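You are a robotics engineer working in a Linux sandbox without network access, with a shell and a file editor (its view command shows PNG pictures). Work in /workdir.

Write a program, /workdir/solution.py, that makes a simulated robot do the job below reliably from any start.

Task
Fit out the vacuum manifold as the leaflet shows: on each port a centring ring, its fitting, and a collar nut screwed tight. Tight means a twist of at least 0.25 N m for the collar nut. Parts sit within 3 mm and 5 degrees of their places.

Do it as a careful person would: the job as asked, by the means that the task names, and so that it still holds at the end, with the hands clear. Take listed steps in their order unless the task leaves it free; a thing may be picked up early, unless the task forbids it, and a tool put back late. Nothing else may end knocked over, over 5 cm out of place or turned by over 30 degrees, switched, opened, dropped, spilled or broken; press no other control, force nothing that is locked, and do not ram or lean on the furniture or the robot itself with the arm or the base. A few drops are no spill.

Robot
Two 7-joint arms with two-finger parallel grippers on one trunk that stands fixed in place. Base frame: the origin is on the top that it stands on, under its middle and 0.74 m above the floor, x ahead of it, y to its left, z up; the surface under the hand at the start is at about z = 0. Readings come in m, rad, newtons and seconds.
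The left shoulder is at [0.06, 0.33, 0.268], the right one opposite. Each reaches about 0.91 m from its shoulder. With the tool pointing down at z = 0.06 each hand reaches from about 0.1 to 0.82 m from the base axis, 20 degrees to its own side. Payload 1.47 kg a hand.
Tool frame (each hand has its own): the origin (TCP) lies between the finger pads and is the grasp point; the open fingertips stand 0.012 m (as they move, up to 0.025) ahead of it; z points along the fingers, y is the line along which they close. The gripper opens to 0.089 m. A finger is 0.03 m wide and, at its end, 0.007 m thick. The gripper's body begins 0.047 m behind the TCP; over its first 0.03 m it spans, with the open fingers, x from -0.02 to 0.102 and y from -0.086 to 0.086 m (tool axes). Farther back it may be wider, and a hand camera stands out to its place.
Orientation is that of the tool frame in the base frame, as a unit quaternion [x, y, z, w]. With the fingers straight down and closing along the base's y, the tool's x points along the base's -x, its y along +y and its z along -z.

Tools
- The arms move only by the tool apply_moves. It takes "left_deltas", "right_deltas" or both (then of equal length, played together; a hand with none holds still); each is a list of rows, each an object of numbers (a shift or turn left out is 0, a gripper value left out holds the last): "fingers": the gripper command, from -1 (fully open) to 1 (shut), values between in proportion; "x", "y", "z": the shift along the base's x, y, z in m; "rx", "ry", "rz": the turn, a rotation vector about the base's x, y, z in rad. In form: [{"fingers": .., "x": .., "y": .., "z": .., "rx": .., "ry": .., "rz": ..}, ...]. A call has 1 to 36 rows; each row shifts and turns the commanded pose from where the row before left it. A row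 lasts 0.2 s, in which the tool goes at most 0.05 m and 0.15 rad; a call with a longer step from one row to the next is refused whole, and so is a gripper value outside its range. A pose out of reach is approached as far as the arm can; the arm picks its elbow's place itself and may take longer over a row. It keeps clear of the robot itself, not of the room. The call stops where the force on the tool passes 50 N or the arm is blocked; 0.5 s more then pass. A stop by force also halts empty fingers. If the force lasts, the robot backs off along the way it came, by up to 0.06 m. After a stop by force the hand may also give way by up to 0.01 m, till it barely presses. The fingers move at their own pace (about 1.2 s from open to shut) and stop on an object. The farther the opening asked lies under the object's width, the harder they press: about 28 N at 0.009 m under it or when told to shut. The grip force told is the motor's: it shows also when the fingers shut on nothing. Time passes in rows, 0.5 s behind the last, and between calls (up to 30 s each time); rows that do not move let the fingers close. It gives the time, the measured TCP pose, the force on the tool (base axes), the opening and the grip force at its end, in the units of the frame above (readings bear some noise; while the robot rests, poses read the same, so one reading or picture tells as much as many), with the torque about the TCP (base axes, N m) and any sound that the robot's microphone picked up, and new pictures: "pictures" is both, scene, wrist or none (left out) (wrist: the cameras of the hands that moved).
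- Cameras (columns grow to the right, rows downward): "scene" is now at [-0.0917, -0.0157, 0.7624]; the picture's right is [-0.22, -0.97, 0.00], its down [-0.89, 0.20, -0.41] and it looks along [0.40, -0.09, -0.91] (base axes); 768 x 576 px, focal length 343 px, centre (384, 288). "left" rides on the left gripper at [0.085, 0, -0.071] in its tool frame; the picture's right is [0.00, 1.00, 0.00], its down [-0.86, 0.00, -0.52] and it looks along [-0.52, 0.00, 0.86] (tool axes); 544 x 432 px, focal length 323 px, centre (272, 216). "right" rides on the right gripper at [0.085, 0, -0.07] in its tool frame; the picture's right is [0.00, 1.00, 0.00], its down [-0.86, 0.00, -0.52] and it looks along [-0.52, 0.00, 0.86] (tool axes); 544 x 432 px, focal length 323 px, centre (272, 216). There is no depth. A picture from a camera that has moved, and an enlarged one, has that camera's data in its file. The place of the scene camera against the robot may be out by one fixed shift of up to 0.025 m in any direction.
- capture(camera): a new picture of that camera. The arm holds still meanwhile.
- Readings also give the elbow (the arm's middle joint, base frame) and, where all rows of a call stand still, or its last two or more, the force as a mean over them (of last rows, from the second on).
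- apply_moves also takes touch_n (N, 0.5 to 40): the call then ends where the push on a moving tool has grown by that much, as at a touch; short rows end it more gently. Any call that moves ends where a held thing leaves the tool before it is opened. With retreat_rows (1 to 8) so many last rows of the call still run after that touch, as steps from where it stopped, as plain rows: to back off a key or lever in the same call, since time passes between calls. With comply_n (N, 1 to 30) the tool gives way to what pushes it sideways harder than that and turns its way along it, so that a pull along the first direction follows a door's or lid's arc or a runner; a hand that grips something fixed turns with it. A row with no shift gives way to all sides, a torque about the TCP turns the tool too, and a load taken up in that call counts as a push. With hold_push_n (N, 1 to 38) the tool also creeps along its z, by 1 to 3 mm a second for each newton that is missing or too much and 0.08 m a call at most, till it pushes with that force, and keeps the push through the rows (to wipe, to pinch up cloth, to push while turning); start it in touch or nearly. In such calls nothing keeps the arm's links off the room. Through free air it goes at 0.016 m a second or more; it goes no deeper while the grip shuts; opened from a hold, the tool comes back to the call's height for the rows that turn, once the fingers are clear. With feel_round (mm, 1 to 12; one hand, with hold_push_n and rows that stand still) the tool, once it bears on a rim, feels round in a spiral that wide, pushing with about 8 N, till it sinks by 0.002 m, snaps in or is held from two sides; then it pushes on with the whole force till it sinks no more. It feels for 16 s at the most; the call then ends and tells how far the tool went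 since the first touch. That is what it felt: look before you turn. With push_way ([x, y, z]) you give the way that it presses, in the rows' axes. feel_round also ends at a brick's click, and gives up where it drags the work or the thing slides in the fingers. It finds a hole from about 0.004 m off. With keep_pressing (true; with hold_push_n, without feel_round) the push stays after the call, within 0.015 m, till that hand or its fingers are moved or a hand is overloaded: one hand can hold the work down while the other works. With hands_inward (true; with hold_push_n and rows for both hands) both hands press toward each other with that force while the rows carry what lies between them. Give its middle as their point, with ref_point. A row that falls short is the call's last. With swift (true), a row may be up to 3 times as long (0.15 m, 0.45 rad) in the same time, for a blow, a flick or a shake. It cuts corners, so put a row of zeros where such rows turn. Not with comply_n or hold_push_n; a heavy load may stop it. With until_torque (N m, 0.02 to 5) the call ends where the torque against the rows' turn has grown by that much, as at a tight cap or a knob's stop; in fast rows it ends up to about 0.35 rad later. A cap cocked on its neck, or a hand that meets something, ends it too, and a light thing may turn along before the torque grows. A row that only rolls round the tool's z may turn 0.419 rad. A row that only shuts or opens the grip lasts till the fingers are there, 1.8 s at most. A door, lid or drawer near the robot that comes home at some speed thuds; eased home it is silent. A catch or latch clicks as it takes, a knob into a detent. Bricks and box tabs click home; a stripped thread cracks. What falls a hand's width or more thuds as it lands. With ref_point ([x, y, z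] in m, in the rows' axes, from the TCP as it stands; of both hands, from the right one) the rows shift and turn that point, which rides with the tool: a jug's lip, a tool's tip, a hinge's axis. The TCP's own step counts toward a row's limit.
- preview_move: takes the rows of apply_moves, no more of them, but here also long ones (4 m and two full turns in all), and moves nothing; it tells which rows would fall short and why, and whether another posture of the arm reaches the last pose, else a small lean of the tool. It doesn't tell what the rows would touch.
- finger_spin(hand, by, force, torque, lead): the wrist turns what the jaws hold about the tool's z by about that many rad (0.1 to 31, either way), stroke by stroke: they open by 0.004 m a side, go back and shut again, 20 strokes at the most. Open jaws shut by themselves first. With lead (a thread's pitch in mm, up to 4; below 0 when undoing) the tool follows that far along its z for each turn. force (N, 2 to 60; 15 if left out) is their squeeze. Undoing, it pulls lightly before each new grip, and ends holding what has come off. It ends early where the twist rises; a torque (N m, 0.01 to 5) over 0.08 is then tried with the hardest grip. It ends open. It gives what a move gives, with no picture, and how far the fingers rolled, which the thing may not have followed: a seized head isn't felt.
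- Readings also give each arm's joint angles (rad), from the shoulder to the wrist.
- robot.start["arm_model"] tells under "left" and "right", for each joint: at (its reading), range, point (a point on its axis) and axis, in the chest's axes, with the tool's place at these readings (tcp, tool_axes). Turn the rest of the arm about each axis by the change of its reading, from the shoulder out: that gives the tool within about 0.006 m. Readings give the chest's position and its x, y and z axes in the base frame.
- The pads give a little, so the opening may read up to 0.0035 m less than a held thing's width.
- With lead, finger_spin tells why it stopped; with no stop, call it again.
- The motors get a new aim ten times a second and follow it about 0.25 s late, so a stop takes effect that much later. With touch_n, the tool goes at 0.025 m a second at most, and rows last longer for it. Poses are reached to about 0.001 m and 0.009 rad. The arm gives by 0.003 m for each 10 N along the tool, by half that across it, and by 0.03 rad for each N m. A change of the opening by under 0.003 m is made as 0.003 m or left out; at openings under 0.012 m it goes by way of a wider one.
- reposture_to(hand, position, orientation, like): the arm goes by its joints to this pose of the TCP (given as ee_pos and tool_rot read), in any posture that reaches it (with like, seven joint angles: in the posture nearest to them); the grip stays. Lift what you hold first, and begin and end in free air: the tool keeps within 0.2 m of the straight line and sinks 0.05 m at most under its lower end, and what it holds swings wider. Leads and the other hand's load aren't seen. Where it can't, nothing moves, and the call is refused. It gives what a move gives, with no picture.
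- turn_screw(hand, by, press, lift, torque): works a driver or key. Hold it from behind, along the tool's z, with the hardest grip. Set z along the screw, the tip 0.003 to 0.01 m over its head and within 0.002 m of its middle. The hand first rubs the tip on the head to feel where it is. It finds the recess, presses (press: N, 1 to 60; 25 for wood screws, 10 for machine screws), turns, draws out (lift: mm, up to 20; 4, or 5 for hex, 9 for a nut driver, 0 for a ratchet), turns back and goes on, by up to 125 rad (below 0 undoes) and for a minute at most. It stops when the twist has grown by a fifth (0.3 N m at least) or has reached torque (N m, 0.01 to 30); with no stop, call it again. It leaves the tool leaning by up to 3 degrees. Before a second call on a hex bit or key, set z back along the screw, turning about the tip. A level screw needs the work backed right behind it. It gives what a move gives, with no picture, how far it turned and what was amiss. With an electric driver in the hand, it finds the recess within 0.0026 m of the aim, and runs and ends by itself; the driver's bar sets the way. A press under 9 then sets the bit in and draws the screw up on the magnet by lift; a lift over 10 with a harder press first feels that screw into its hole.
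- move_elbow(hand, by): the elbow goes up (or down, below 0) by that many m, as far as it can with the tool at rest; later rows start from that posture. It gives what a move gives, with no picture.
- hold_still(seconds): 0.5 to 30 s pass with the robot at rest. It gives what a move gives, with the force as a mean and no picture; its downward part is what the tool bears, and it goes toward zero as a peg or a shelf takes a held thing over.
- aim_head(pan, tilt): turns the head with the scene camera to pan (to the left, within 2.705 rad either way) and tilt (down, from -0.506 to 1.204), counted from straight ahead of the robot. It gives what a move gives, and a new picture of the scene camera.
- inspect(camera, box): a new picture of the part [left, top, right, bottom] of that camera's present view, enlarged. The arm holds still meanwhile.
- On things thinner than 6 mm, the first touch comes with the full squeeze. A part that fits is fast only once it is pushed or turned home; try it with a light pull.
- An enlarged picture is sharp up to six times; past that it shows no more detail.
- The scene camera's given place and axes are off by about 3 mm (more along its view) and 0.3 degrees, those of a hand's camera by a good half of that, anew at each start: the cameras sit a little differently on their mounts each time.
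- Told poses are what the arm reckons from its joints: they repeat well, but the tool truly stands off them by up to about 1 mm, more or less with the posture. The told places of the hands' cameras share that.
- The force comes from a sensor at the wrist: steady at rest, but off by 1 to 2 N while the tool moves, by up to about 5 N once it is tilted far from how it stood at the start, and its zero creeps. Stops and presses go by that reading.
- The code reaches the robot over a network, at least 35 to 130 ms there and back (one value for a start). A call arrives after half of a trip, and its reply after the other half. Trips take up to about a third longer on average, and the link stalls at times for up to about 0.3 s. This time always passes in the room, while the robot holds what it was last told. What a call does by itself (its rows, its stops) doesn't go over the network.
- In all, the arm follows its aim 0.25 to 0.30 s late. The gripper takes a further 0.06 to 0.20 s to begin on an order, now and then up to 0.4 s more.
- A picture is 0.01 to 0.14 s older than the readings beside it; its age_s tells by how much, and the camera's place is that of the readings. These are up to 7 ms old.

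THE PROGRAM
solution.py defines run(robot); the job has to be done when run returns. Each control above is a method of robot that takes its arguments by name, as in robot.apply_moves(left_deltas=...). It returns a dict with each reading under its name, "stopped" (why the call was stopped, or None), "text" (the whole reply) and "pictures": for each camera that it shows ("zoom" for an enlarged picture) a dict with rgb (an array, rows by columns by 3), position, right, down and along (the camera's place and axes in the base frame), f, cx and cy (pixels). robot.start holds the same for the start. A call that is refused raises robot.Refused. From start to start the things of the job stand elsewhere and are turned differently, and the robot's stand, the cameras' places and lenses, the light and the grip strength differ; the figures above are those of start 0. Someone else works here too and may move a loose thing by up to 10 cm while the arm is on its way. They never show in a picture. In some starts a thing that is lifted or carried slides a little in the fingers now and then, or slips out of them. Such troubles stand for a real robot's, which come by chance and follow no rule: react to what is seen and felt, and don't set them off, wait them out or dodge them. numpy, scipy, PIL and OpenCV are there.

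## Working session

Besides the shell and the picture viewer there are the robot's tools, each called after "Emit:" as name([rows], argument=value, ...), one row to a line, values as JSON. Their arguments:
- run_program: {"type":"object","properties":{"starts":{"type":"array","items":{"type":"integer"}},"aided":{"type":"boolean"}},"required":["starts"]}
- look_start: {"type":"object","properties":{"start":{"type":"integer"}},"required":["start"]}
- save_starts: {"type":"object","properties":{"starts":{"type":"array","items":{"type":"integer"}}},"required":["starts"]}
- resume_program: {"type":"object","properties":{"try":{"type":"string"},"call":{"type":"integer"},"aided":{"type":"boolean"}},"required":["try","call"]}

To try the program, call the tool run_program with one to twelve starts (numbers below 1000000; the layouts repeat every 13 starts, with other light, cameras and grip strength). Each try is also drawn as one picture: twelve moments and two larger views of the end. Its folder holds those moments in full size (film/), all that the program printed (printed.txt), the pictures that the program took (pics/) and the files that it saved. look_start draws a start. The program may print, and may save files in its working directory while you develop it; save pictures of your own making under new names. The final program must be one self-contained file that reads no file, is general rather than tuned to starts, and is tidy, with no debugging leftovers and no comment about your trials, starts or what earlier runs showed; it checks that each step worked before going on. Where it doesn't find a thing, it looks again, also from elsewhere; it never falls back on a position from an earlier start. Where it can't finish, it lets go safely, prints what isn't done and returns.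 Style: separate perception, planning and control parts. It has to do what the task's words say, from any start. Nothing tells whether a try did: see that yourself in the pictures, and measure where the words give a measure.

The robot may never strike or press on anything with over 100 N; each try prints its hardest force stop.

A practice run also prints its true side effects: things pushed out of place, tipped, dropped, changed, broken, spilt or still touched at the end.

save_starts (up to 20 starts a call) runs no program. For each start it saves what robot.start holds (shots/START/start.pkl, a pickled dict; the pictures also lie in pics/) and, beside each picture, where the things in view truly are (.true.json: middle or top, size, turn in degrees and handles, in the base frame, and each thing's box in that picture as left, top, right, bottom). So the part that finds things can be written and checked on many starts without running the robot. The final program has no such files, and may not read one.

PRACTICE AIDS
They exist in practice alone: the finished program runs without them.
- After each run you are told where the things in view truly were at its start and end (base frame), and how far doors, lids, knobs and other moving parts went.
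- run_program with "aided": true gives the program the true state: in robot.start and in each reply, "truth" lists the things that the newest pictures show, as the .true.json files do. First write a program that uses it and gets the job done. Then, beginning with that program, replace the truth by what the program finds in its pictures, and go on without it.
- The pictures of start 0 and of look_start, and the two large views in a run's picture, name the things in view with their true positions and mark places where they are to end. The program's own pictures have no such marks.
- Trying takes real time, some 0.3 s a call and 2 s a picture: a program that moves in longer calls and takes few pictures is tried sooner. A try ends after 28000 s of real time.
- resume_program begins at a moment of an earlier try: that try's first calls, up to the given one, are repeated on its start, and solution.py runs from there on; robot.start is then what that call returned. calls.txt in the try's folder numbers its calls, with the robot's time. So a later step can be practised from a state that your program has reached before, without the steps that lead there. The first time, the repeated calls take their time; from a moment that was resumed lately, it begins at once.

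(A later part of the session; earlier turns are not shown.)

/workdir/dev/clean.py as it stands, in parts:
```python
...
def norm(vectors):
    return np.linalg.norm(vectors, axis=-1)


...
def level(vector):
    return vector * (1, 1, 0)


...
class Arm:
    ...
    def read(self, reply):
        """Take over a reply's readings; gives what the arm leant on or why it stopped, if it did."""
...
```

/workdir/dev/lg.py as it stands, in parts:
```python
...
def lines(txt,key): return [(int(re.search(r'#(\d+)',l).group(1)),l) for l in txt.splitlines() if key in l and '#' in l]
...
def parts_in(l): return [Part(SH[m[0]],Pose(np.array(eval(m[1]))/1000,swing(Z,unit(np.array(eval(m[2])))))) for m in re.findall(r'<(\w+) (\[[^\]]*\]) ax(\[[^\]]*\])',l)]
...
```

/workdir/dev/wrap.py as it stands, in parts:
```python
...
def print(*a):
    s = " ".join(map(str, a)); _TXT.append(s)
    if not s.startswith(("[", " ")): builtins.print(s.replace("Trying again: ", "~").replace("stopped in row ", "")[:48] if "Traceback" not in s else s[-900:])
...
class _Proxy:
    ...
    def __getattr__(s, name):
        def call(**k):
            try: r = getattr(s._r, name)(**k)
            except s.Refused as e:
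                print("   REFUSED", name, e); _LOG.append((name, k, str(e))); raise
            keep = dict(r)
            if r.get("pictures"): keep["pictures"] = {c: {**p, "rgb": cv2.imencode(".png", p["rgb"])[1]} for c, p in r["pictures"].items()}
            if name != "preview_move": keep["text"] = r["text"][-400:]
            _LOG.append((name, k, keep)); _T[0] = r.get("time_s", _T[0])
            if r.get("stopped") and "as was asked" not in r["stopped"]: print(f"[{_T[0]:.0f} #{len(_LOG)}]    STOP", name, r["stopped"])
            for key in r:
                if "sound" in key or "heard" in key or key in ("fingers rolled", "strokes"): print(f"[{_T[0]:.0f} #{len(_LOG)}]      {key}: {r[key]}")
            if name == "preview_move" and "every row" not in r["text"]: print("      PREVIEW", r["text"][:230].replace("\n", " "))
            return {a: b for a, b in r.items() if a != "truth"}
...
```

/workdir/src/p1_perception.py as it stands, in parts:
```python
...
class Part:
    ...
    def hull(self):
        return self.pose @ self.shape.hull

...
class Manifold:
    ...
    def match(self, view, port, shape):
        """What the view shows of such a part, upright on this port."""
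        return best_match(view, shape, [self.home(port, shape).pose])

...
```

Emit:
run_program(starts=[29,31,32,33,34,35,38,40], aided=true)

```text
start 29: the program ran to its end; ended at 526 s after 296 calls; force stops 0; side effects: manifold vent on the floor; picture: runs/025_start29/film.png
truly, at the start (base frame, m): centring ring middle [0.372, -0.077, 0.007], turned 23.0 degrees; vent plug middle [0.172, -0.062, 0.024], turned -84.0 degrees; centring ring middle [0.451, 0.202, 0.007], turned 164.0 degrees; vacuum sensor middle [0.135, 0.168, 0.026], turned -121.0 degrees; centring ring middle [0.156, -0.164, 0.007], turned 140.0 degrees; hose nozzle middle [0.226, 0.068, 0.024], turned -5.0 degrees; collar nut middle [0.337, 0.097, 0.013], turned 81.0 degrees; collar nut middle [0.36, -0.25, 0.013], turned 128.0 degrees; collar nut middle [0.377, -0.165, 0.013], turned -161.0 degrees; leaflet middle [0.588, -0.131, 0.133], turned -87.0 degrees; stirrer gland middle [0.262, -0.469, 0.077], turned -90.0 degrees; scrap tray middle [0.29, 0.287, 0.018], turned -90.0 degrees; stem thermometer middle [0.2, -0.469, 0.049], turned -90.0 degrees; hand nut middle [0.26, 0.426, 0.084], turned -90.0 degrees; paddle stirrer middle [0.475, -0.565, 0.09], turned -90.0 degrees
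truly, at the end (base frame, m): centring ring middle [0.26, -0.018, 0.079], turned 52.0 degrees; vent plug middle [-0.942, 0.748, -0.724], turned 126.0 degrees; centring ring middle [0.26, -0.198, 0.079], turned 104.0 degrees; vacuum sensor middle [0.135, 0.168, 0.026], turned -121.0 degrees; centring ring middle [0.26, -0.108, 0.079], turned 154.0 degrees; hose nozzle middle [0.226, 0.068, 0.024], turned -5.0 degrees; collar nut middle [0.337, 0.097, 0.013], turned 81.0 degrees; collar nut middle [0.36, -0.25, 0.013], turned 128.0 degrees; collar nut middle [0.377, -0.165, 0.013], turned -161.0 degrees; hand nut middle [0.26, 0.518, 0.084], turned -90.0 degrees; stirrer gland middle [0.262, -0.469, 0.077], turned -90.0 degrees; stem thermometer middle [0.2, -0.469, 0.049], turned -90.0 degrees; pump cover middle [0.26, 0.472, 0.077], turned -90.0 degrees; thermometer pocket middle [0.138, -0.469, 0.05], turned -90.0 degrees; glass kettle middle [0.303, -0.725, 0.07], turned -90.0 degrees; gland cap middle [0.3, -0.58, 0.007], turned -90.0 degrees
~the centring ring is no longer where it was.
~the centring ring is no longer where it was.
~5 (left hand): the held thing left the tool; th
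Stopped: no vent plug is to be seen.
Not done: the vent plug on VENT, the vacuum sens
sim 525.8 real 551 cpu 107 calls 296 pics 81

start 31: the program ran to its end; ended at 1004 s after 663 calls; force stops 0; side effects: none; picture: runs/025_start31/film.png
truly, at the start (base frame, m): centring ring middle [0.188, 0.211, 0.007], turned -29.0 degrees; vent plug middle [0.27, 0.141, 0.024], turned 60.0 degrees; centring ring middle [0.096, -0.056, 0.007], turned 180.0 degrees; vacuum sensor middle [0.355, -0.04, 0.026], turned -50.0 degrees; centring ring middle [0.158, -0.001, 0.007], turned 144.0 degrees; hose nozzle middle [0.362, 0.158, 0.024], turned 67.0 degrees; collar nut middle [0.157, -0.258, 0.013], turned -28.0 degrees; collar nut middle [0.402, -0.295, 0.013], turned -176.0 degrees; collar nut middle [0.371, -0.113, 0.013], turned -18.0 degrees; stirrer gland middle [0.262, -0.469, 0.077], turned -90.0 degrees; leaflet middle [0.587, -0.087, 0.133], turned -95.0 degrees; stem thermometer middle [0.2, -0.469, 0.049], turned -90.0 degrees; paddle stirrer middle [0.475, -0.565, 0.09], turned -90.0 degrees; gland cap middle [0.3, -0.58, 0.007], turned -90.0 degrees
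truly, at the end (base frame, m): centring ring middle [0.26, -0.108, 0.079], turned -57.0 degrees; vent plug middle [0.108, -0.012, 0.016], turned 2.0 degrees; centring ring middle [0.26, -0.198, 0.079], turned 138.0 degrees; vacuum sensor middle [0.355, -0.04, 0.026], turned -50.0 degrees; centring ring middle [0.26, -0.018, 0.079], turned 162.0 degrees; hose nozzle middle [0.362, 0.158, 0.024], turned 67.0 degrees; collar nut middle [0.157, -0.258, 0.013], turned -28.0 degrees; collar nut middle [0.402, -0.295, 0.013], turned -176.0 degrees; collar nut middle [0.371, -0.113, 0.013], turned -18.0 degrees; hand nut middle [0.26, 0.518, 0.084], turned -90.0 degrees; stirrer gland middle [0.263, -0.468, 0.077], turned -89.0 degrees; stem thermometer middle [0.199, -0.468, 0.049], turned -86.0 degrees; pump cover middle [0.26, 0.472, 0.077], turned -90.0 degrees; hand nut middle [0.26, 0.426, 0.084], turned -90.0 degrees; bearing plate middle [0.26, 0.472, 0.061], turned -90.0 degrees; wear plate middle [0.26, 0.472, 0.052], turned -90.0 degrees
~X plug.
~the right arm fell short of its goal.
~X plug.
~the left forearm leant on something, up to 39 N
~the left forearm leant on something, up to 37 N
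~the fingers did not get hold of the vent plug.
~the right forearm leant on something, up to 11 
~the fingers did not get hold of the vent plug.
~the fingers did not get hold of the vent plug.
~the fingers did not get hold of the vent plug.
~the vent plug is no longer where it was.
~the fingers did not get hold of the vent plug.
~the fingers did not get hold of the vent plug.
~the left forearm leant on something, up to 51 N
~the fingers did not get hold of the vent plug.
~the fingers did not get hold of the vent plug.
~the fingers did not get hold of the vent plug.
~the left forearm leant on something, up to 57 N
~the fingers did not get hold of the vent plug.
~the fingers did not get hold of the vent plug.
~the vent plug is no longer where it was.
~X plug.
Stopped: no hand can get at the vent plug.
Not done: the vent plug on VENT, the vacuum sens
sim 1003.5 real 1107 cpu 218 calls 663 pics 125

start 32: the program ran to its end; ended at 853 s after 3280 calls; force stops 0; side effects: manifold seal2 on the floor; picture: runs/025_start32/film.png
truly, at the start (base frame, m): centring ring middle [0.06, -0.08, 0.007], turned 71.0 degrees; vent plug middle [0.35, 0.132, 0.024], turned -2.0 degrees; centring ring middle [0.265, 0.029, 0.007], turned -91.0 degrees; vacuum sensor middle [0.313, -0.046, 0.026], turned 47.0 degrees; centring ring middle [0.095, 0.119, 0.007], turned -166.0 degrees; hose nozzle middle [0.079, -0.157, 0.024], turned -97.0 degrees; collar nut middle [0.326, -0.343, 0.013], turned 173.0 degrees; collar nut middle [0.243, -0.364, 0.013], turned 75.0 degrees; collar nut middle [0.362, -0.182, 0.013], turned -43.0 degrees; leaflet middle [0.535, -0.194, 0.133], turned -93.0 degrees; paddle stirrer middle [0.425, -0.615, 0.09], turned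 -90.0 degrees; leaflet middle [0.574, -0.775, 0.133], turned -90.0 degrees; glass kettle middle [0.253, -0.775, 0.07], turned -90.0 degrees; scrap tray middle [0.24, 0.237, 0.018], turned -90.0 degrees
truly, at the end (base frame, m): centring ring middle [0.243, -0.158, 0.019], turned 89.0 degrees; vent plug middle [0.35, 0.132, 0.024], turned -2.0 degrees; centring ring middle [0.21, -0.068, 0.079], turned -108.0 degrees; vacuum sensor middle [0.313, -0.046, 0.026], turned 47.0 degrees; hose nozzle middle [0.079, -0.157, 0.024], turned -97.0 degrees; collar nut middle [0.326, -0.343, 0.013], turned 173.0 degrees; collar nut middle [0.243, -0.364, 0.013], turned 75.0 degrees; collar nut middle [0.362, -0.182, 0.013], turned -43.0 degrees; stirrer gland middle [0.212, -0.519, 0.077], turned -90.0 degrees; stem thermometer middle [0.15, -0.519, 0.049], turned -90.0 degrees; leaflet middle [0.535, -0.194, 0.133], turned -93.0 degrees; thermometer pocket middle [0.088, -0.519, 0.05], turned -90.0 degrees; paddle stirrer middle [0.425, -0.615, 0.09], turned -90.0 degrees; gland cap middle [0.25, -0.63, 0.007], turned -90.0 degrees; glass kettle middle [0.253, -0.775, 0.07], turned -90.0 degrees; head plate middle [0.102, -0.645, 0.022], turned 90.0 degrees
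there is no clear way for the hand.
~there is no clear way for the hand.
~there is no clear way for the hand.
~there is no clear way for the hand.
~there is no clear way for the hand.
~there is no clear way for the hand.
~there is no clear way for the hand.
~there is no clear way for the hand.
~there is no clear way for the hand.
~there is no clear way for the hand.
~there is no clear way for the hand.
~there is no clear way for the hand.
~there is no clear way for the hand.
~there is no clear way for the hand.
~there is no clear way for the hand.
~there is no clear way for the hand.
~there is no clear way for the hand.
~there is no clear way for the hand.
~there is no clear way for the hand.
~there is no clear way for the hand.
~there is no clear way for the hand.
~there is no clear way for the hand.
~there is no clear way for the hand.
~there is no clear way for the hand.
~there is no clear way for the hand.
~there is no clear way for the hand.
~there is no clear way for the hand.
~there is no clear way for the hand.
~there is no clear way for the hand.
~there is no clear way for the hand.
~there is no clear way for the hand.
~there is no clear way for the hand.
~there is no clear way for the hand.
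~there is no clear way for the hand.
~there is no clear way for the hand.
~there is no clear way for the hand.
~there is no clear way for the hand.
~there is no clear way for the hand.
~there is no clear way for the hand.
~there is no clear way for the hand.
~there is no clear way for the hand.
~there is no clear way for the hand.
~there is no clear way for the hand.
~there is no clear way for the hand.
~there is no clear way for the hand.
~there is no clear way for the hand.
~there is no clear way for the hand.
~there is no clear way for the hand.
~there is no clear way for the hand.
~there is no clear way for the hand.
~there is no clear way for the hand.
~there is no clear way for the hand.
~there is no clear way for the hand.
~there is no clear way for the hand.
~there is no clear way for the hand.
~there is no clear way for the hand.
~there is no clear way for the hand.
~there is no clear way for the hand.
~there is no clear way for the hand.
~there is no clear way for the hand.
~there is no clear way for the hand.
~there is no clear way for the hand.
~there is no clear way for the hand.
~there is no clear way for the hand.
Stopped: too many steps went wrong.
Not done: the centring ring on GAUGE, the centri
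sim 447.1 real 2122 cpu 342 calls 3280 pics 344

start 33: the program ran to its end; ended at 996 s after 577 calls; force stops 0; side effects: none; picture: runs/025_start33/film.png
truly, at the start (base frame, m): centring ring middle [0.35, -0.035, 0.007], turned -161.0 degrees; vent plug middle [0.363, -0.218, 0.024], turned -19.0 degrees; centring ring middle [0.359, 0.029, 0.007], turned 57.0 degrees; vacuum sensor middle [0.211, 0.076, 0.026], turned -31.0 degrees; centring ring middle [0.026, 0.097, 0.007], turned -108.0 degrees; hose nozzle middle [0.266, 0.18, 0.024], turned -34.0 degrees; collar nut middle [0.155, -0.128, 0.013], turned 26.0 degrees; collar nut middle [0.328, -0.302, 0.013], turned -35.0 degrees; collar nut middle [0.499, -0.359, 0.013], turned 167.0 degrees; leaflet middle [0.529, -0.09, 0.133], turned -94.0 degrees; stirrer gland middle [0.262, -0.469, 0.077], turned -90.0 degrees; stem thermometer middle [0.2, -0.469, 0.049], turned -90.0 degrees; paddle stirrer middle [0.475, -0.565, 0.09], turned -90.0 degrees; scrap tray middle [0.29, 0.287, 0.018], turned -90.0 degrees
truly, at the end (base frame, m): centring ring middle [0.261, -0.018, 0.079], turned 31.0 degrees; vent plug middle [0.355, 0.206, 0.016], turned 133.0 degrees; vacuum sensor middle [0.261, -0.108, 0.108], turned -41.0 degrees; centring ring middle [0.261, -0.198, 0.079], turned 152.0 degrees; hose nozzle middle [0.26, -0.198, 0.106], turned -63.0 degrees; collar nut middle [0.382, 0.171, 0.025], turned 90.0 degrees; collar nut middle [0.328, -0.302, 0.013], turned -35.0 degrees; collar nut middle [0.499, -0.359, 0.013], turned 167.0 degrees; hand nut middle [0.26, 0.518, 0.084], turned -90.0 degrees; stirrer gland middle [0.262, -0.469, 0.077], turned -90.0 degrees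; stem thermometer middle [0.2, -0.469, 0.049], turned -90.0 degrees; pump cover middle [0.26, 0.472, 0.077], turned -90.0 degrees; hand nut middle [0.26, 0.426, 0.084], turned -90.0 degrees; bearing plate middle [0.26, 0.472, 0.061], turned -90.0 degrees; wear plate middle [0.26, 0.472, 0.052], turned -90.0 degrees; thermometer pocket middle [0.138, -0.469, 0.05], turned -90.0 degrees
 on its way down.
~the hand met something on its way down.
~the hand met something on its way down.
~X plug.
~the right arm fell short of its goal.
~there is no clear way for the hand.
~there is no clear way for the hand.
~there is no clear way for the hand.
~there is no clear way for the hand.
~there is no clear way for the hand.
~there is no clear way for the hand.
~there is no clear way for the hand.
~there is no clear way for the hand.
~there is no clear way for the hand.
~there is no clear way for the hand.
~there is no clear way for the hand.
~there is no clear way for the hand.
~there is no clear way for the hand.
~there is no clear way for the hand.
~there is no clear way for the hand.
~there is no clear way for the hand.
~there is no clear way for the hand.
~there is no clear way for the hand.
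~there is no clear way for the hand.
~there is no clear way for the hand.
~there is no clear way for the hand.
~there is no clear way for the hand.
~there is no clear way for the hand.
~there is no clear way for the hand.
~there is no clear way for the hand.
~there is no clear way for the hand.
~there is no clear way for the hand.
~there is no clear way for the hand.
~there is no clear way for the hand.
~there is no clear way for the hand.
~there is no clear way for the hand.
~there is no clear way for the hand.
~there is no clear way for the hand.
~there is no clear way for the hand.
~there is no clear way for the hand.
~there is no clear way for the hand.
~there is no clear way for the hand.
~there is no clear way for the hand.
~there is no clear way for the hand.
~there is no clear way for the hand.
~there is no clear way for the hand.
~there is no clear way for the hand.
~there is no clear way for the hand.
~there is no clear way for the hand.
~there is no clear way for the hand.
~there is no clear way for the hand.
~there is no clear way for the hand.
~there is no clear way for the hand.
~there is no clear way for the hand.
~there is no clear way for the hand.
~there is no clear way for the hand.
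~there is no clear way for the hand.
~there is no clear way for the hand.
~there is no clear way for the hand.
~there is no clear way for the hand.
~there is no clear way for the hand.
~there is no clear way for the hand.
~there is no clear way for the hand.
~there is no clear way for the hand.
~there is no clear way for the hand.
Stopped: too many steps went wrong.
Not done: the vent plug on VENT, the collar nut 
sim 995.6 real 1158 cpu 282 calls 577 pics 207

start 34: the program ran to its end; ended at 1184 s after 810 calls; force stops 0; side effects: none; picture: runs/025_start34/film.png
truly, at the start (base frame, m): centring ring middle [0.347, -0.041, 0.007], turned 88.0 degrees; vent plug middle [0.443, 0.181, 0.024], turned 10.0 degrees; centring ring middle [0.403, -0.047, 0.007], turned 3.0 degrees; vacuum sensor middle [0.347, 0.046, 0.026], turned -8.0 degrees; centring ring middle [0.289, 0.182, 0.007], turned 11.0 degrees; hose nozzle middle [0.145, -0.093, 0.024], turned -59.0 degrees; collar nut middle [0.4, -0.15, 0.013], turned 120.0 degrees; collar nut middle [0.144, -0.188, 0.013], turned 71.0 degrees; collar nut middle [0.323, -0.334, 0.013], turned -71.0 degrees; leaflet middle [0.56, -0.173, 0.133], turned -91.0 degrees; stirrer gland middle [0.262, -0.469, 0.077], turned -90.0 degrees; stem thermometer middle [0.2, -0.469, 0.049], turned -90.0 degrees; paddle stirrer middle [0.475, -0.565, 0.09], turned -90.0 degrees; scrap tray middle [0.29, 0.287, 0.018], turned -90.0 degrees
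truly, at the end (base frame, m): vent plug middle [0.261, -0.018, 0.106], turned -31.0 degrees; centring ring middle [0.261, -0.198, 0.079], turned 50.0 degrees; vacuum sensor middle [0.261, -0.108, 0.108], turned -29.0 degrees; hose nozzle middle [0.218, -0.238, 0.013], turned 180.0 degrees; collar nut middle [0.4, -0.15, 0.013], turned 120.0 degrees; collar nut middle [0.144, -0.188, 0.013], turned 71.0 degrees; collar nut middle [0.323, -0.334, 0.013], turned -71.0 degrees; hand nut middle [0.26, 0.518, 0.084], turned -90.0 degrees; stirrer gland middle [0.262, -0.469, 0.077], turned -90.0 degrees; stem thermometer middle [0.2, -0.469, 0.049], turned -90.0 degrees; pump cover middle [0.26, 0.472, 0.077], turned -90.0 degrees; hand nut middle [0.26, 0.426, 0.084], turned -90.0 degrees; bearing plate middle [0.26, 0.472, 0.061], turned -90.0 degrees; wear plate middle [0.26, 0.472, 0.052], turned -90.0 degrees; thermometer pocket middle [0.138, -0.469, 0.05], turned -90.0 degrees; glass kettle middle [0.303, -0.725, 0.07], turned -90.0 degrees
~X ring.
~the left arm fell short of its goal.
~X nozzle.
~the left arm fell short of its goal.
~X nozzle.
~the hand met something on its way down.
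~the hand met something on its way down.
~the hand met something on its way down.
~4 (right hand): the held thing left the tool; t
~3 (right hand): the held thing left the tool; t
~the hand met something on its way down.
~the hand met something on its way down.
~the hand met something on its way down.
~3 (right hand): the held thing left the tool; t
~the hand met something on its way down.
~3 (right hand): the held thing left the tool; t
~the centring ring has swung round between the f
Stopped: no hand can get at the hose nozzle.
Not done: the hose nozzle on HOSE, the collar nu
sim 1184.2 real 1348 cpu 266 calls 810 pics 316

start 35: the program ran to its end; ended at 970 s after 456 calls; force stops 0; side effects: none; picture: runs/025_start35/film.png
truly, at the start (base frame, m): centring ring middle [0.297, 0.067, 0.007], turned 179.0 degrees; vent plug middle [0.373, -0.06, 0.024], turned -174.0 degrees; centring ring middle [0.082, -0.026, 0.007], turned 63.0 degrees; vacuum sensor middle [0.429, 0.208, 0.026], turned 170.0 degrees; centring ring middle [0.134, -0.179, 0.007], turned 50.0 degrees; hose nozzle middle [0.275, 0.167, 0.024], turned 53.0 degrees; collar nut middle [0.331, -0.156, 0.013], turned 71.0 degrees; collar nut middle [0.257, -0.318, 0.013], turned 80.0 degrees; collar nut middle [0.171, -0.045, 0.013], turned -20.0 degrees; leaflet middle [0.549, -0.068, 0.133], turned -90.0 degrees; stirrer gland middle [0.262, -0.469, 0.077], turned -90.0 degrees; stem thermometer middle [0.2, -0.469, 0.049], turned -90.0 degrees; scrap tray middle [0.29, 0.287, 0.018], turned -90.0 degrees; paddle stirrer middle [0.475, -0.565, 0.09], turned -90.0 degrees; gland cap middle [0.3, -0.58, 0.007], turned -90.0 degrees
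truly, at the end (base frame, m): vent plug middle [0.26, -0.018, 0.106], turned 176.0 degrees; vacuum sensor middle [0.26, -0.108, 0.108], turned -176.0 degrees; hose nozzle middle [0.26, -0.198, 0.106], turned 23.0 degrees; collar nut middle [0.26, -0.108, 0.08], turned 54.0 degrees; collar nut middle [0.26, -0.198, 0.08], turned 94.0 degrees; collar nut middle [0.26, -0.018, 0.08], turned -10.0 degrees; hand nut middle [0.26, 0.518, 0.084], turned -90.0 degrees; stirrer gland middle [0.262, -0.469, 0.077], turned -90.0 degrees; stem thermometer middle [0.2, -0.469, 0.049], turned -90.0 degrees; pump cover middle [0.26, 0.472, 0.077], turned -90.0 degrees; hand nut middle [0.26, 0.426, 0.084], turned -90.0 degrees; bearing plate middle [0.26, 0.472, 0.061], turned -90.0 degrees; wear plate middle [0.26, 0.472, 0.052], turned -90.0 degrees; thermometer pocket middle [0.138, -0.469, 0.05], turned -90.0 degrees; glass kettle middle [0.303, -0.725, 0.07], turned -90.0 degrees; gland cap middle [0.3, -0.58, 0.007], turned -90.0 degrees
~the centring ring is no longer where it was.
~X ring.
~the left arm fell short of its goal.
~X ring.
~the left arm fell short of its goal.
~X ring.
~the left arm fell short of its goal.
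~X sensor.
~the left arm fell short of its goal.
The manifold is fitted out.
sim 970.4 real 1106 cpu 114 calls 456 pics 127

start 38: the program ran to its end; ended at 884 s after 435 calls; force stops 0; side effects: none; picture: runs/025_start38/film.png
truly, at the start (base frame, m): centring ring middle [0.442, -0.125, 0.007], turned 45.0 degrees; vent plug middle [0.145, -0.173, 0.024], turned -38.0 degrees; centring ring middle [0.367, -0.147, 0.007], turned 59.0 degrees; vacuum sensor middle [0.216, -0.223, 0.026], turned -79.0 degrees; centring ring middle [0.13, -0.061, 0.007], turned -97.0 degrees; hose nozzle middle [0.325, -0.322, 0.024], turned 44.0 degrees; collar nut middle [0.372, -0.585, 0.013], turned -154.0 degrees; collar nut middle [0.085, -0.571, 0.013], turned 155.0 degrees; collar nut middle [0.194, -0.419, 0.013], turned -56.0 degrees; thermometer pocket middle [0.138, -0.769, 0.05], turned -90.0 degrees; stem thermometer middle [0.2, -0.769, 0.049], turned -90.0 degrees; hand nut middle [0.26, 0.126, 0.084], turned -90.0 degrees; stirrer gland middle [0.262, -0.769, 0.077], turned -90.0 degrees; scrap tray middle [0.29, -0.013, 0.018], turned -90.0 degrees; pump cover middle [0.26, 0.172, 0.077], turned -90.0 degrees; bearing plate middle [0.26, 0.172, 0.061], turned -90.0 degrees
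truly, at the end (base frame, m): centring ring middle [0.26, -0.498, 0.079], turned -31.0 degrees; vent plug middle [0.26, -0.319, 0.106], turned -76.0 degrees; centring ring middle [0.26, -0.319, 0.079], turned 27.0 degrees; vacuum sensor middle [0.259, -0.408, 0.108], turned -86.0 degrees; hose nozzle middle [0.26, -0.498, 0.106], turned -18.0 degrees; collar nut middle [0.26, -0.408, 0.08], turned -153.0 degrees; collar nut middle [0.26, -0.498, 0.08], turned -173.0 degrees; collar nut middle [0.26, -0.318, 0.08], turned 30.0 degrees; stirrer gland middle [0.262, -0.769, 0.077], turned -90.0 degrees; hand nut middle [0.26, 0.218, 0.084], turned -90.0 degrees
~X nut.
~the right arm fell short of its goal.
~X nut.
~the right arm fell short of its goal.
~X ring.
~the right arm fell short of its goal.
~X sensor.
The manifold is fitted out.
sim 883.7 real 1044 cpu 107 calls 435 pics 123

start 40: the program ran to its end; ended at 932 s after 459 calls; force stops 0; side effects: none; picture: runs/025_start40/film.png
truly, at the start (base frame, m): centring ring middle [0.262, -0.199, 0.007], turned 146.0 degrees; vent plug middle [0.18, -0.326, 0.024], turned -93.0 degrees; centring ring middle [0.129, -0.119, 0.007], turned 113.0 degrees; vacuum sensor middle [0.435, -0.096, 0.026], turned 166.0 degrees; centring ring middle [0.367, -0.276, 0.007], turned -28.0 degrees; hose nozzle middle [0.136, -0.487, 0.024], turned 136.0 degrees; collar nut middle [0.363, -0.515, 0.013], turned -55.0 degrees; collar nut middle [0.118, -0.588, 0.013], turned 42.0 degrees; collar nut middle [0.391, -0.367, 0.013], turned 76.0 degrees; stem thermometer middle [0.2, -0.769, 0.049], turned -90.0 degrees; stirrer gland middle [0.262, -0.769, 0.077], turned -90.0 degrees; thermometer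 pocket middle [0.138, -0.769, 0.05], turned -90.0 degrees; head plate middle [0.152, -0.895, 0.022], turned 90.0 degrees; gland cap middle [0.3, -0.88, 0.007], turned -90.0 degrees; leaflet middle [0.539, 0.172, 0.133], turned -90.0 degrees; hand nut middle [0.26, 0.126, 0.084], turned -90.0 degrees
truly, at the end (base frame, m): vent plug middle [0.261, -0.318, 0.106], turned -105.0 degrees; vacuum sensor middle [0.261, -0.409, 0.108], turned 102.0 degrees; centring ring middle [0.26, -0.318, 0.079], turned 25.0 degrees; hose nozzle middle [0.261, -0.497, 0.106], turned -171.0 degrees; collar nut middle [0.26, -0.498, 0.08], turned -60.0 degrees; collar nut middle [0.26, -0.318, 0.08], turned 129.0 degrees; collar nut middle [0.26, -0.408, 0.08], turned 46.0 degrees; hand nut middle [0.26, 0.218, 0.084], turned -90.0 degrees
~X ring.
~the right arm fell short of its goal.
~9 (right hand): the held thing left the tool; t
~the right arm fell short of its goal.
~the hand met something on its way down.
~2 (right hand): the held thing left the tool; t
~X plug.
~X nut.
The manifold is fitted out.
sim 932.1 real 1063 cpu 85 calls 459 pics 111
```

```bash
cd /workdir && cat > dev/drops.py <<'E'
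exec(open('/workdir/dev/lg.py').read())
for d in sorted(sum((glob.glob(f'/workdir/runs/{int(r):03d}_start*') for r in sys.argv[1:]),[])):
    run,s=d.split('/')[-1].split('_start'); txt=open((glob.glob(d+'/trace.txt')+[d+'/printed.txt'])[0]).read()
    inj=[n for n,l in lines(txt,'INJECT')]; grips=lines(txt,'   grip ')
    for n,l in lines(txt,'left the tool'):
        if n in inj or n-1 in inj or n-2 in inj: continue
        g=[x for x in grips if x[0]<=n]; lo=[x for x in lines(txt,'> lose') if n<=x[0]<n+5]
        if not g or not lo: continue
        p0=parts_in(g[-1][1])[0]; p=parts_in(lo[0][1])[0]
        got=[q for x in lines(txt,'+<'+p.shape.name.split()[-1]) if x[0]>n for q in parts_in(x[1]) if q.shape is p.shape][:1]
        print(run,s,n,p.shape.name.split()[-1],'tilt0 %.1f'%p0.tilt,'fell %.0f'%(p.hull[:,2].min()*1000),*[f"-> {norm(level(q.middle-p.middle))*1000:.0f} mm tilt {q.tilt:.1f}" for q in got])
E
python3 dev/drops.py 11 12 15 23 25 | sort -k8 -n | paste - - ; grep -v "confirm\|PREVIEW" runs/025_start32/trace.txt | sed -n 18,62p | cut -c1-200
```

```text
023 29 280 ring tilt0 0.0 fell 32 -> 1 mm tilt 0.0	023 27 116 plug tilt0 0.0 fell 44 -> 4 mm tilt 0.0
012 18 157 sensor tilt0 0.0 fell 45 -> 10 mm tilt 0.0	015 29 174 plug tilt0 0.0 fell 45 -> 270 mm tilt 1.7
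023 21 142 sensor tilt0 0.0 fell 45 -> 5 mm tilt 0.0	011 11 135 sensor tilt0 0.0 fell 46 -> 12 mm tilt 0.0
015 28 112 plug tilt0 0.0 fell 46 -> 58 mm tilt 1.7	015 19 225 nozzle tilt0 0.0 fell 48 -> 1 mm tilt 0.0
023 20 159 nozzle tilt0 0.0 fell 48 -> 14 mm tilt 0.0	023 27 171 nozzle tilt0 0.0 fell 49 -> 2 mm tilt 0.0
011 8 266 nut tilt0 1.6 fell 51 -> 73 mm tilt 1.6	012 12 241 nut tilt0 0.0 fell 59 -> 9 mm tilt 0.0
011 6 687 ring tilt0 1.8 fell 60 -> 283 mm tilt 0.5	011 8 226 nut tilt0 0.0 fell 60 -> 76 mm tilt 3.1
012 6 307 nut tilt0 0.0 fell 60 -> 9 mm tilt 0.0	012 6 319 nut tilt0 0.0 fell 60 -> 17 mm tilt 0.0
023 20 188 nut tilt0 0.0 fell 60 -> 8 mm tilt 0.0	011 5 228 nut tilt0 0.0 fell 61 -> 10 mm tilt 0.0
015 20 304 nut tilt0 0.0 fell 61 -> 16 mm tilt 0.0	025 32 65 ring tilt0 0.0 fell 63 -> 12 mm tilt 0.0
011 6 399 ring tilt0 0.0 fell 64 -> 43 mm tilt 0.0	015 19 97 ring tilt0 0.0 fell 65 -> 15 mm tilt 0.0
012 12 69 ring tilt0 0.0 fell 125 -> 90 mm tilt 0.0	011 12 85 ring tilt0 0.0 fell 126 -> 138 mm tilt 0.0
011 9 208 ring tilt0 0.0 fell 126 -> 48 mm tilt 1.8	023 28 80 ring tilt0 0.0 fell 126 -> 63 mm tilt 0.0
015 28 251 sensor tilt0 0.0 fell 135 -> 124 mm tilt 1.7	025 29 158 plug tilt0 0.0 fell 136
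011 9 305 sensor tilt0 0.0 fell 175 -> 56 mm tilt 0.0	012 18 188 nozzle tilt0 0.0 fell 176 -> 252 mm tilt 1.8
023 29 515 nut tilt0 0.0 fell 179 -> 68 mm tilt 0.0	015 20 178 nut tilt0 0.0 fell 180 -> 99 mm tilt 0.0
023 29 466 nut tilt0 0.0 fell 184 -> 101 mm tilt 0.0	
[64 #43]    approach  -> <goal left [210.4, -159.3, 270.0] st[-1.27, 0.51, 0.27, 0.0, 0.0, 0.7] c0.00> 
[64 #45]    look  -> . 
[86 #51]    approach  -> <goal left [210.4, -159.3, 170.0] st[-1.27, 0.51, 0.17, 0.0, 0.0, -0.7] c0.00> 
[86 #53]    look  -> . 
[90 #55]    approach  -> <goal left [210.4, -159.3, 230.0] st[-1.27, 0.51, 0.23, 0.0, 0.0, -1.7] c0.40> 
[90 #56]    look  -> . 
[90 #56]    calibrate <pose [210.4, -159.3, 0.0]> -> <pose [209.3, -159.2, 0.0]> n11 [0.5, 1.4, -2.0] [-1.1, -1.3, -1.0]
[90 #56] > pick_up [<ring [60.3, -83.1, 0.0] ax[0.0, 0.0, 1.0] l0.93 s0.95>,<ring [262.4, 25.4, -0.0] ax[0.0, 0.0, 1.0] l0.97 s0.94>,<ring [97.7, 111.6, -0.0] ax[0.0, 0.0, 1.0] l0.91 s0.99>]
[96 #58]    approach  -> <goal left [262.4, 25.4, 27.6] st[-0.98, 0.37, 0.03, 0.0, 0.0, -0.94] c0.06> 
[96 #59]    look  -> . 
[104 #64]    grip left <ring [264.4, 27.2, -0.0] ax[0.0, 0.0, 1.0] l0.97 s0.94> -> True tcp[263.7, 27.0, 27.9] F[-0.3, 0.6, 0.2] op0.0328 sq2.5 held<ring [263.9, 27.4, -0.0] ax[-0.001, 0.0, 1.0] l1.00
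[105 #65]    STOP apply_moves stopped in row 5 (left hand): the held thing left the tool; the commanded pose is now the measured one
Trying again: stopped in row 5 (left hand): the held thing left the tool; the commanded pose is now the measured one.
[105 #65] > back_off 
[106 #67]    find_held <pose [264.0, 26.8, 91.2]> <ring [-0.4, 0.0, 27.9] ax[-0.002, 0.0, -1.0] l1.00 s1.00> 0.0313 -> <ring [-7.2, 3.8, 25.7] ax[0.481, 0.0, -0.877] l1.00 s0.07> 
[106 #67] > lose <ring [264.1, 27.1, 63.3] ax[0.002, 0.003, 1.0] l1.00 s1.00>
[106 #70]    look  -> . +<ring [275.5, 23.7, -0.0] ax[0.0, 0.0, 1.0] l0.98 s0.99> -ring
[106 #70] > pick_up [<ring [60.3, -83.1, 0.0] ax[0.0, 0.0, 1.0] l0.93 s0.95>,<ring [97.7, 111.6, -0.0] ax[0.0, 0.0, 1.0] l0.91 s0.99>,<ring [275.5, 23.7, -0.0] ax[0.0, 0.0, 1.0] l0.98 s0.99>]
[112 #72]    approach  -> <goal left [275.5, 23.7, 27.6] st[-0.96, 0.37, 0.03, 0.0, 0.0, -0.26] c0.02> 
[112 #73]    look  -> . 
[120 #78]    grip left <ring [275.6, 23.6, -0.0] ax[0.0, 0.0, 1.0] l0.98 s0.99> -> True tcp[275.2, 23.4, 28.1] F[0.0, 0.1, 0.5] op0.0325 sq2.6 held<ring [275.2, 23.5, -0.0] ax[-0.002, -0.001, 1.0] l1.
[121 #79] > put_on 0
[124 #81]    approach  -> <goal left [209.2, -69.2, 100.1] st[-1.21, 0.43, 0.1, 0.0, 0.01, -0.18] c0.00> 
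[124 #82]    find_held <pose [209.1, -69.0, 154.4]> <ring [0.1, 0.0, 28.1] ax[-0.007, 0.0, -1.0] l1.00 s1.00> 0.0325 -> <ring [0.3, 0.1, 28.1] ax[-0.007, -0.0, -1.0] l1.00 s0.98> 
[124 #82]    line_up 0 <port [209.2, -69.2, 60.0] ax[0.0, 0.0, 1.0] l1.00 s1.00> -> <port [209.4, -69.1, 60.0] ax[0.0, 0.0, 1.0] l0.96 s0.92> 
[134 #89]    lower_onto <port [209.4, -69.1, 60.0] ax[0.0, 0.0, 1.0] l0.96 s0.92> -> True tcp[209.2, -69.3, 100.8] F[-0.1, 0.4, -0.1] op0.0325 sq3.0 held<ring [209.1, -69.3, 72.7] ax[-0.0, -0.002, 1.0
[136 #92]    uppermost 0 -> <ring [208.8, -68.7, 71.3] ax[0.001, 0.001, 1.0] l0.97 s0.98> home[209.2, -69.2]
[136 #92] > pick_up [<ring [60.3, -83.1, 0.0] ax[0.0, 0.0, 1.0] l0.93 s0.95>,<ring [97.7, 111.6, -0.0] ax[0.0, 0.0, 1.0] l0.91 s0.99>]
[141 #94]    approach  -> <goal left [97.7, 111.6, 27.6] st[-1.4, 0.22, 0.03, 0.0, 0.0, 0.0] c0.05> 
[141 #95]    look  -> . -ring
[146 #98] > lose <ring [94.3, 118.1, -0.0] ax[0.0, 0.0, 1.0] l0.91 s0.99>
Trying again: the centring ring is no longer where it was.
[148 #99] > back_off 
[148 #101]    look  -> . +<ring [8.8, 77.0, 0.0] ax[0.0, 0.0, 1.0] l0.79 s0.98> -ring
[148 #101] > pick_up [<ring [60.3, -83.1, 0.0] ax[0.0, 0.0, 1.0] l0.93 s0.95>,<ring [8.8, 77.0, 0.0] ax[0.0, 0.0, 1.0] l0.79 s0.98>]
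[156 #104]    approach  -> <goal left [58.6, -81.0, 29.6] st[-1.57, 0.41, 0.03, -0.16, 0.19, 0.7] c1.04> 
[156 #105]    look  -> . 
[163 #110]    grip left <ring [59.4, -80.4, 0.0] ax[0.0, 0.0, 1.0] l0.93 s0.95> -> True tcp[57.8, -78.2, 29.9] F[-0.2, -0.2, 0.9] op0.0325 sq2.3 held<ring [59.5, -80.3, -0.0] ax[0.001, 0.001, 1.0] l1.
[165 #111] > set_down 
[168 #113]    approach  -> <goal left [207.4, 70.9, 29.9] st[-1.05, 0.3, 0.03, -0.16, 0.19, 0.7] c-0.69> 
[173 #115] > lose <ring [210.0, 70.0, -0.0] ax[0.001, 0.003, 1.0] l1.00 s1.00>
[176 #119]    look  -> . +<ring [209.6, 69.8, 0.0] ax[0.0, 0.0, 1.0] l0.82 s1.00> -ring
[176 #119] > pick_up [<ring [8.8, 77.0, 0.0] ax[0.0, 0.0, 1.0] l0.79 s0.98>,<ring [209.6, 69.8, 0.0] ax[0.0, 0.0, 1.0] l0.82 s1.00>]
[205 #125]    approach  -> <goal right [209.6, 69.8, 27.6] st[1.21, 0.43, 0.03, 0.0, 0.0, -1.56] c0.30> 
[205 #126]    look  -> . 
```

```bash
cd /workdir && cat > dev/tr.sh <<'E'
#!/bin/bash
# tr.sh RUN START FROM TO : compact trace
python3 - "$@" <<'PY'
import sys,re,glob
run,s,a,b=map(int,sys.argv[1:5]); skip=sys.argv[5:] or ['confirm']
n=0; last=None; k=0
for l in open(f'/workdir/runs/{run:03d}_start{s}/trace.txt').read().splitlines():
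    m=re.match(r'\[\d+ #(\d+)\]\s*',l)
    if m: n=int(m.group(1)); l=f"{n} "+l[m.end():]
    if not a<=n<=b or any(x in l for x in skip+['back_off','fingers rolled','strokes:']) or l.rstrip().endswith('look  -> .') or ('STOP' in l and 'left the tool' in l): continue
    if 'PREVIEW' in l: l='  P '+l.split()[1]+' '+re.sub(r'.*\(row \d+: ([^;]*).*',r'\1',l)
    l=re.sub(r'(?<=[\[ ])(-?\d{2,})\.\d(?=[,\]])',r'\1',l).replace('-0.0,','0.0,').replace(' ax[0.0, 0.0, 1.0]','').replace(' l1.00 s1.00','').replace(', ',',').replace('Trying again: ','~').replace('approach  -> <goal','go').replace('; the commanded pose is now the measured one','')
    l=re.sub(r'(\.\d\d)\d(?=[,\]])',r'\1',l)
    if l==last: k+=1; continue
    if k: print('   x',k+1)
    k=0; last=l; print(l[:170])
PY
E
chmod +x dev/tr.sh; dev/tr.sh 25 32 126 420 | head -70
```

```text
135 grip right <ring [210,69,0.0] l0.82 s1.00> -> True tcp[210,69,27] F[0.1,0.0,0.6] op0.0325 sq2.0 held<ring [210,69,0.0] ax[0.00,0.00,1.0]>
136 > put_on 1
138 INJECT <ring [209,-158,126] ax[0.0,-0.00,1.0]>
~X ring.
142 find_held <pose [208,-158,154]> <ring [0.4,0.0,27] ax[0.00,0.0,-1.0]> 0.0325 -> <ring [-0.3,-4.3,26] ax[0.29,0.0,-0.95] l1.00 s0.12> 
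142 > lose <ring [209,-158,126] ax[0.0,-0.00,1.0]>
146 look  -> . -ring cpu2.8
149 go right [209,-69,210] st[1.05,0.3,0.21,0.0,0.0,-1.55] c0.00> 
150 uppermost 0 -> <ring [209,-68,69] ax[0.01,-0.00,1.0] l0.88 s0.97> home[209,-69]
152 go right [209,-159,210] st[0.85,0.23,0.21,0.0,0.0,-1.56] c0.00> 
153 uppermost 1 -> <port [209,-158,57] ax[-0.00,0.00,1.0] l0.95 s0.96> home[209,-159]
155 go right [209,-249,210] st[0.5,0.17,0.21,0.0,0.0,-1.55] c0.00> 
156 uppermost 2 -> <port [209,-248,57] ax[-0.00,0.00,1.0] l0.96 s0.91> home[209,-249]
158 go right [282,-177,330] st[0.6,0.27,0.33,0.0,0.0,-1.1] c0.02> 
166 look  -> . +<ring [9.0,74,-0.0] l0.87 s0.68> -ring cpu5.0
168 go right [227,-118,330] st[0.9,0.27,0.33,0.0,0.0,0.0] c0.07> 
171 look  -> .  cpu2.8
173 go right [330,-329,330] st[0.0,0.27,0.33,0.0,0.0,-1.1] c0.24> 
186 look  -> .  cpu5.2
188 go right [157,-78,330] st[1.2,0.27,0.33,0.0,0.0,-1.1] c0.41> 
196 look  -> . +<ring [9.3,75,-0.0] l0.91 s0.92> -ring cpu4.5
199 go right [489,-196,330] st[0.3,0.45,0.33,0.0,0.0,0.0] c0.44> 
203 look  -> .  cpu2.3
205 go right [157,-581,330] st[-1.2,0.27,0.33,0.0,0.0,-0.0] c0.63> 
208 look  -> .  cpu2.3
212 go right [339,22,330] st[0.9,0.45,0.33,0.0,0.0,2.2] c0.53> 
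215 look  -> .  cpu2.9
217 go right [489,-196,330] st[0.3,0.45,0.33,0.0,0.0,2.2] c0.72> 
218 > pick_up [<ring [11,73,-0.0] l0.91 s0.92>]
  P right the arm would meet the other arm
   x 3
223 go right [11,71,29] st[1.69,0.4,0.03,0.07,0.24,-0.3] c1.13>  cpu4.4
229 grip right <ring [9.6,78,-0.0] l0.91 s0.92> -> True tcp[8.6,75,30] F[0.0,0.7,1.3] op0.0328 sq2.6 held<ring [9.1,78,0.0] ax[0.00,0.0,1.0]>
230 > set_down 
  P right the arm would meet the other arm
~the right arm fell short of its goal.
236 look  -> . -ring
236 > set_down 
238 go right [197,89,30] st[1.25,0.44,0.03,0.2,0.16,-0.91] c-0.75> 
240 > lose <ring [200,89,0.4] ax[-0.00,0.0,1.0]>
244 look  -> . +<ring [200,89,-0.0] l0.98 s1.00>
246 go right [339,22,330] st[0.9,0.45,0.33,0.0,0.0,-1.1] c0.02> 
251 look  -> . +<ring [199,87,-0.0] l0.73 s0.95> -ring cpu3.2
253 go right [223,89,330] st[1.2,0.45,0.33,0.0,0.0,-1.1] c0.03> 
261 look  -> . +<ring [199,88,-0.0] l0.70 s0.92> -ring cpu4.3
263 go right [223,89,330] st[1.2,0.45,0.33,0.0,0.0,-2.2] c0.14> 
266 look  -> . +<ring [200,88,0.0] l0.79 s0.85> -ring cpu2.2
268 go right [339,22,330] st[0.9,0.45,0.33,0.0,0.0,-2.2] c0.33> 
272 look  -> . +<ring [199,87,-0.0] l0.80 s0.95> -ring cpu2.9
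274 go right [227,-118,330] st[0.9,0.27,0.33,0.0,0.0,-2.2] c0.65> 
286 look  -> . +<ring [199,87,0.0] l0.94 s0.95> -ring cpu6.2
292 go left [317,409,330] st[0.3,0.27,0.33,0.0,0.0,1.1] c0.64> 
297 look  -> .  cpu3.5
299 go left [339,-22,330] st[-0.9,0.45,0.33,0.0,0.0,2.2] c0.79> 
305 look  -> .  cpu3.6
307 go left [282,482,330] st[0.6,0.27,0.33,0.0,0.0,1.1] c0.82> 
315 look  -> .  cpu4.8
315 > pick_up [<ring [200,92,0.0] l0.94 s0.95>]
317 go left [200,92,27] st[-1.04,0.28,0.03,0.0,0.0,1.04] c0.10> 
323 grip left <ring [198,89,0.0] l0.94 s0.95> -> True tcp[198,89,28] F[-0.8,0.5,1.0] op0.0325 sq3.2 held<ring [198,89,0.0] ax[0.0,0.00,1.0]>
324 > put_on 1
327 INJECT <ring [210,-158,125] ax[0.0,0.00,1.0]>
329 heard: thud,thud,thud
~X ring.
331 find_held <pose [210,-159,153]> <ring [0.1,0.0,28] ax[0.00,0.0,-1.0]> 0.0319 -> <ring [3.0,1.4,32] ax[-0.3,0.0,-0.95] l1.00 s0.23> 
331 > lose <ring [210,-159,125] ax[0.0,0.00,1.0]>
333 look  -> . -ring
  P left the arm is stretched
   x 18
~there is no clear way for the hand.
```

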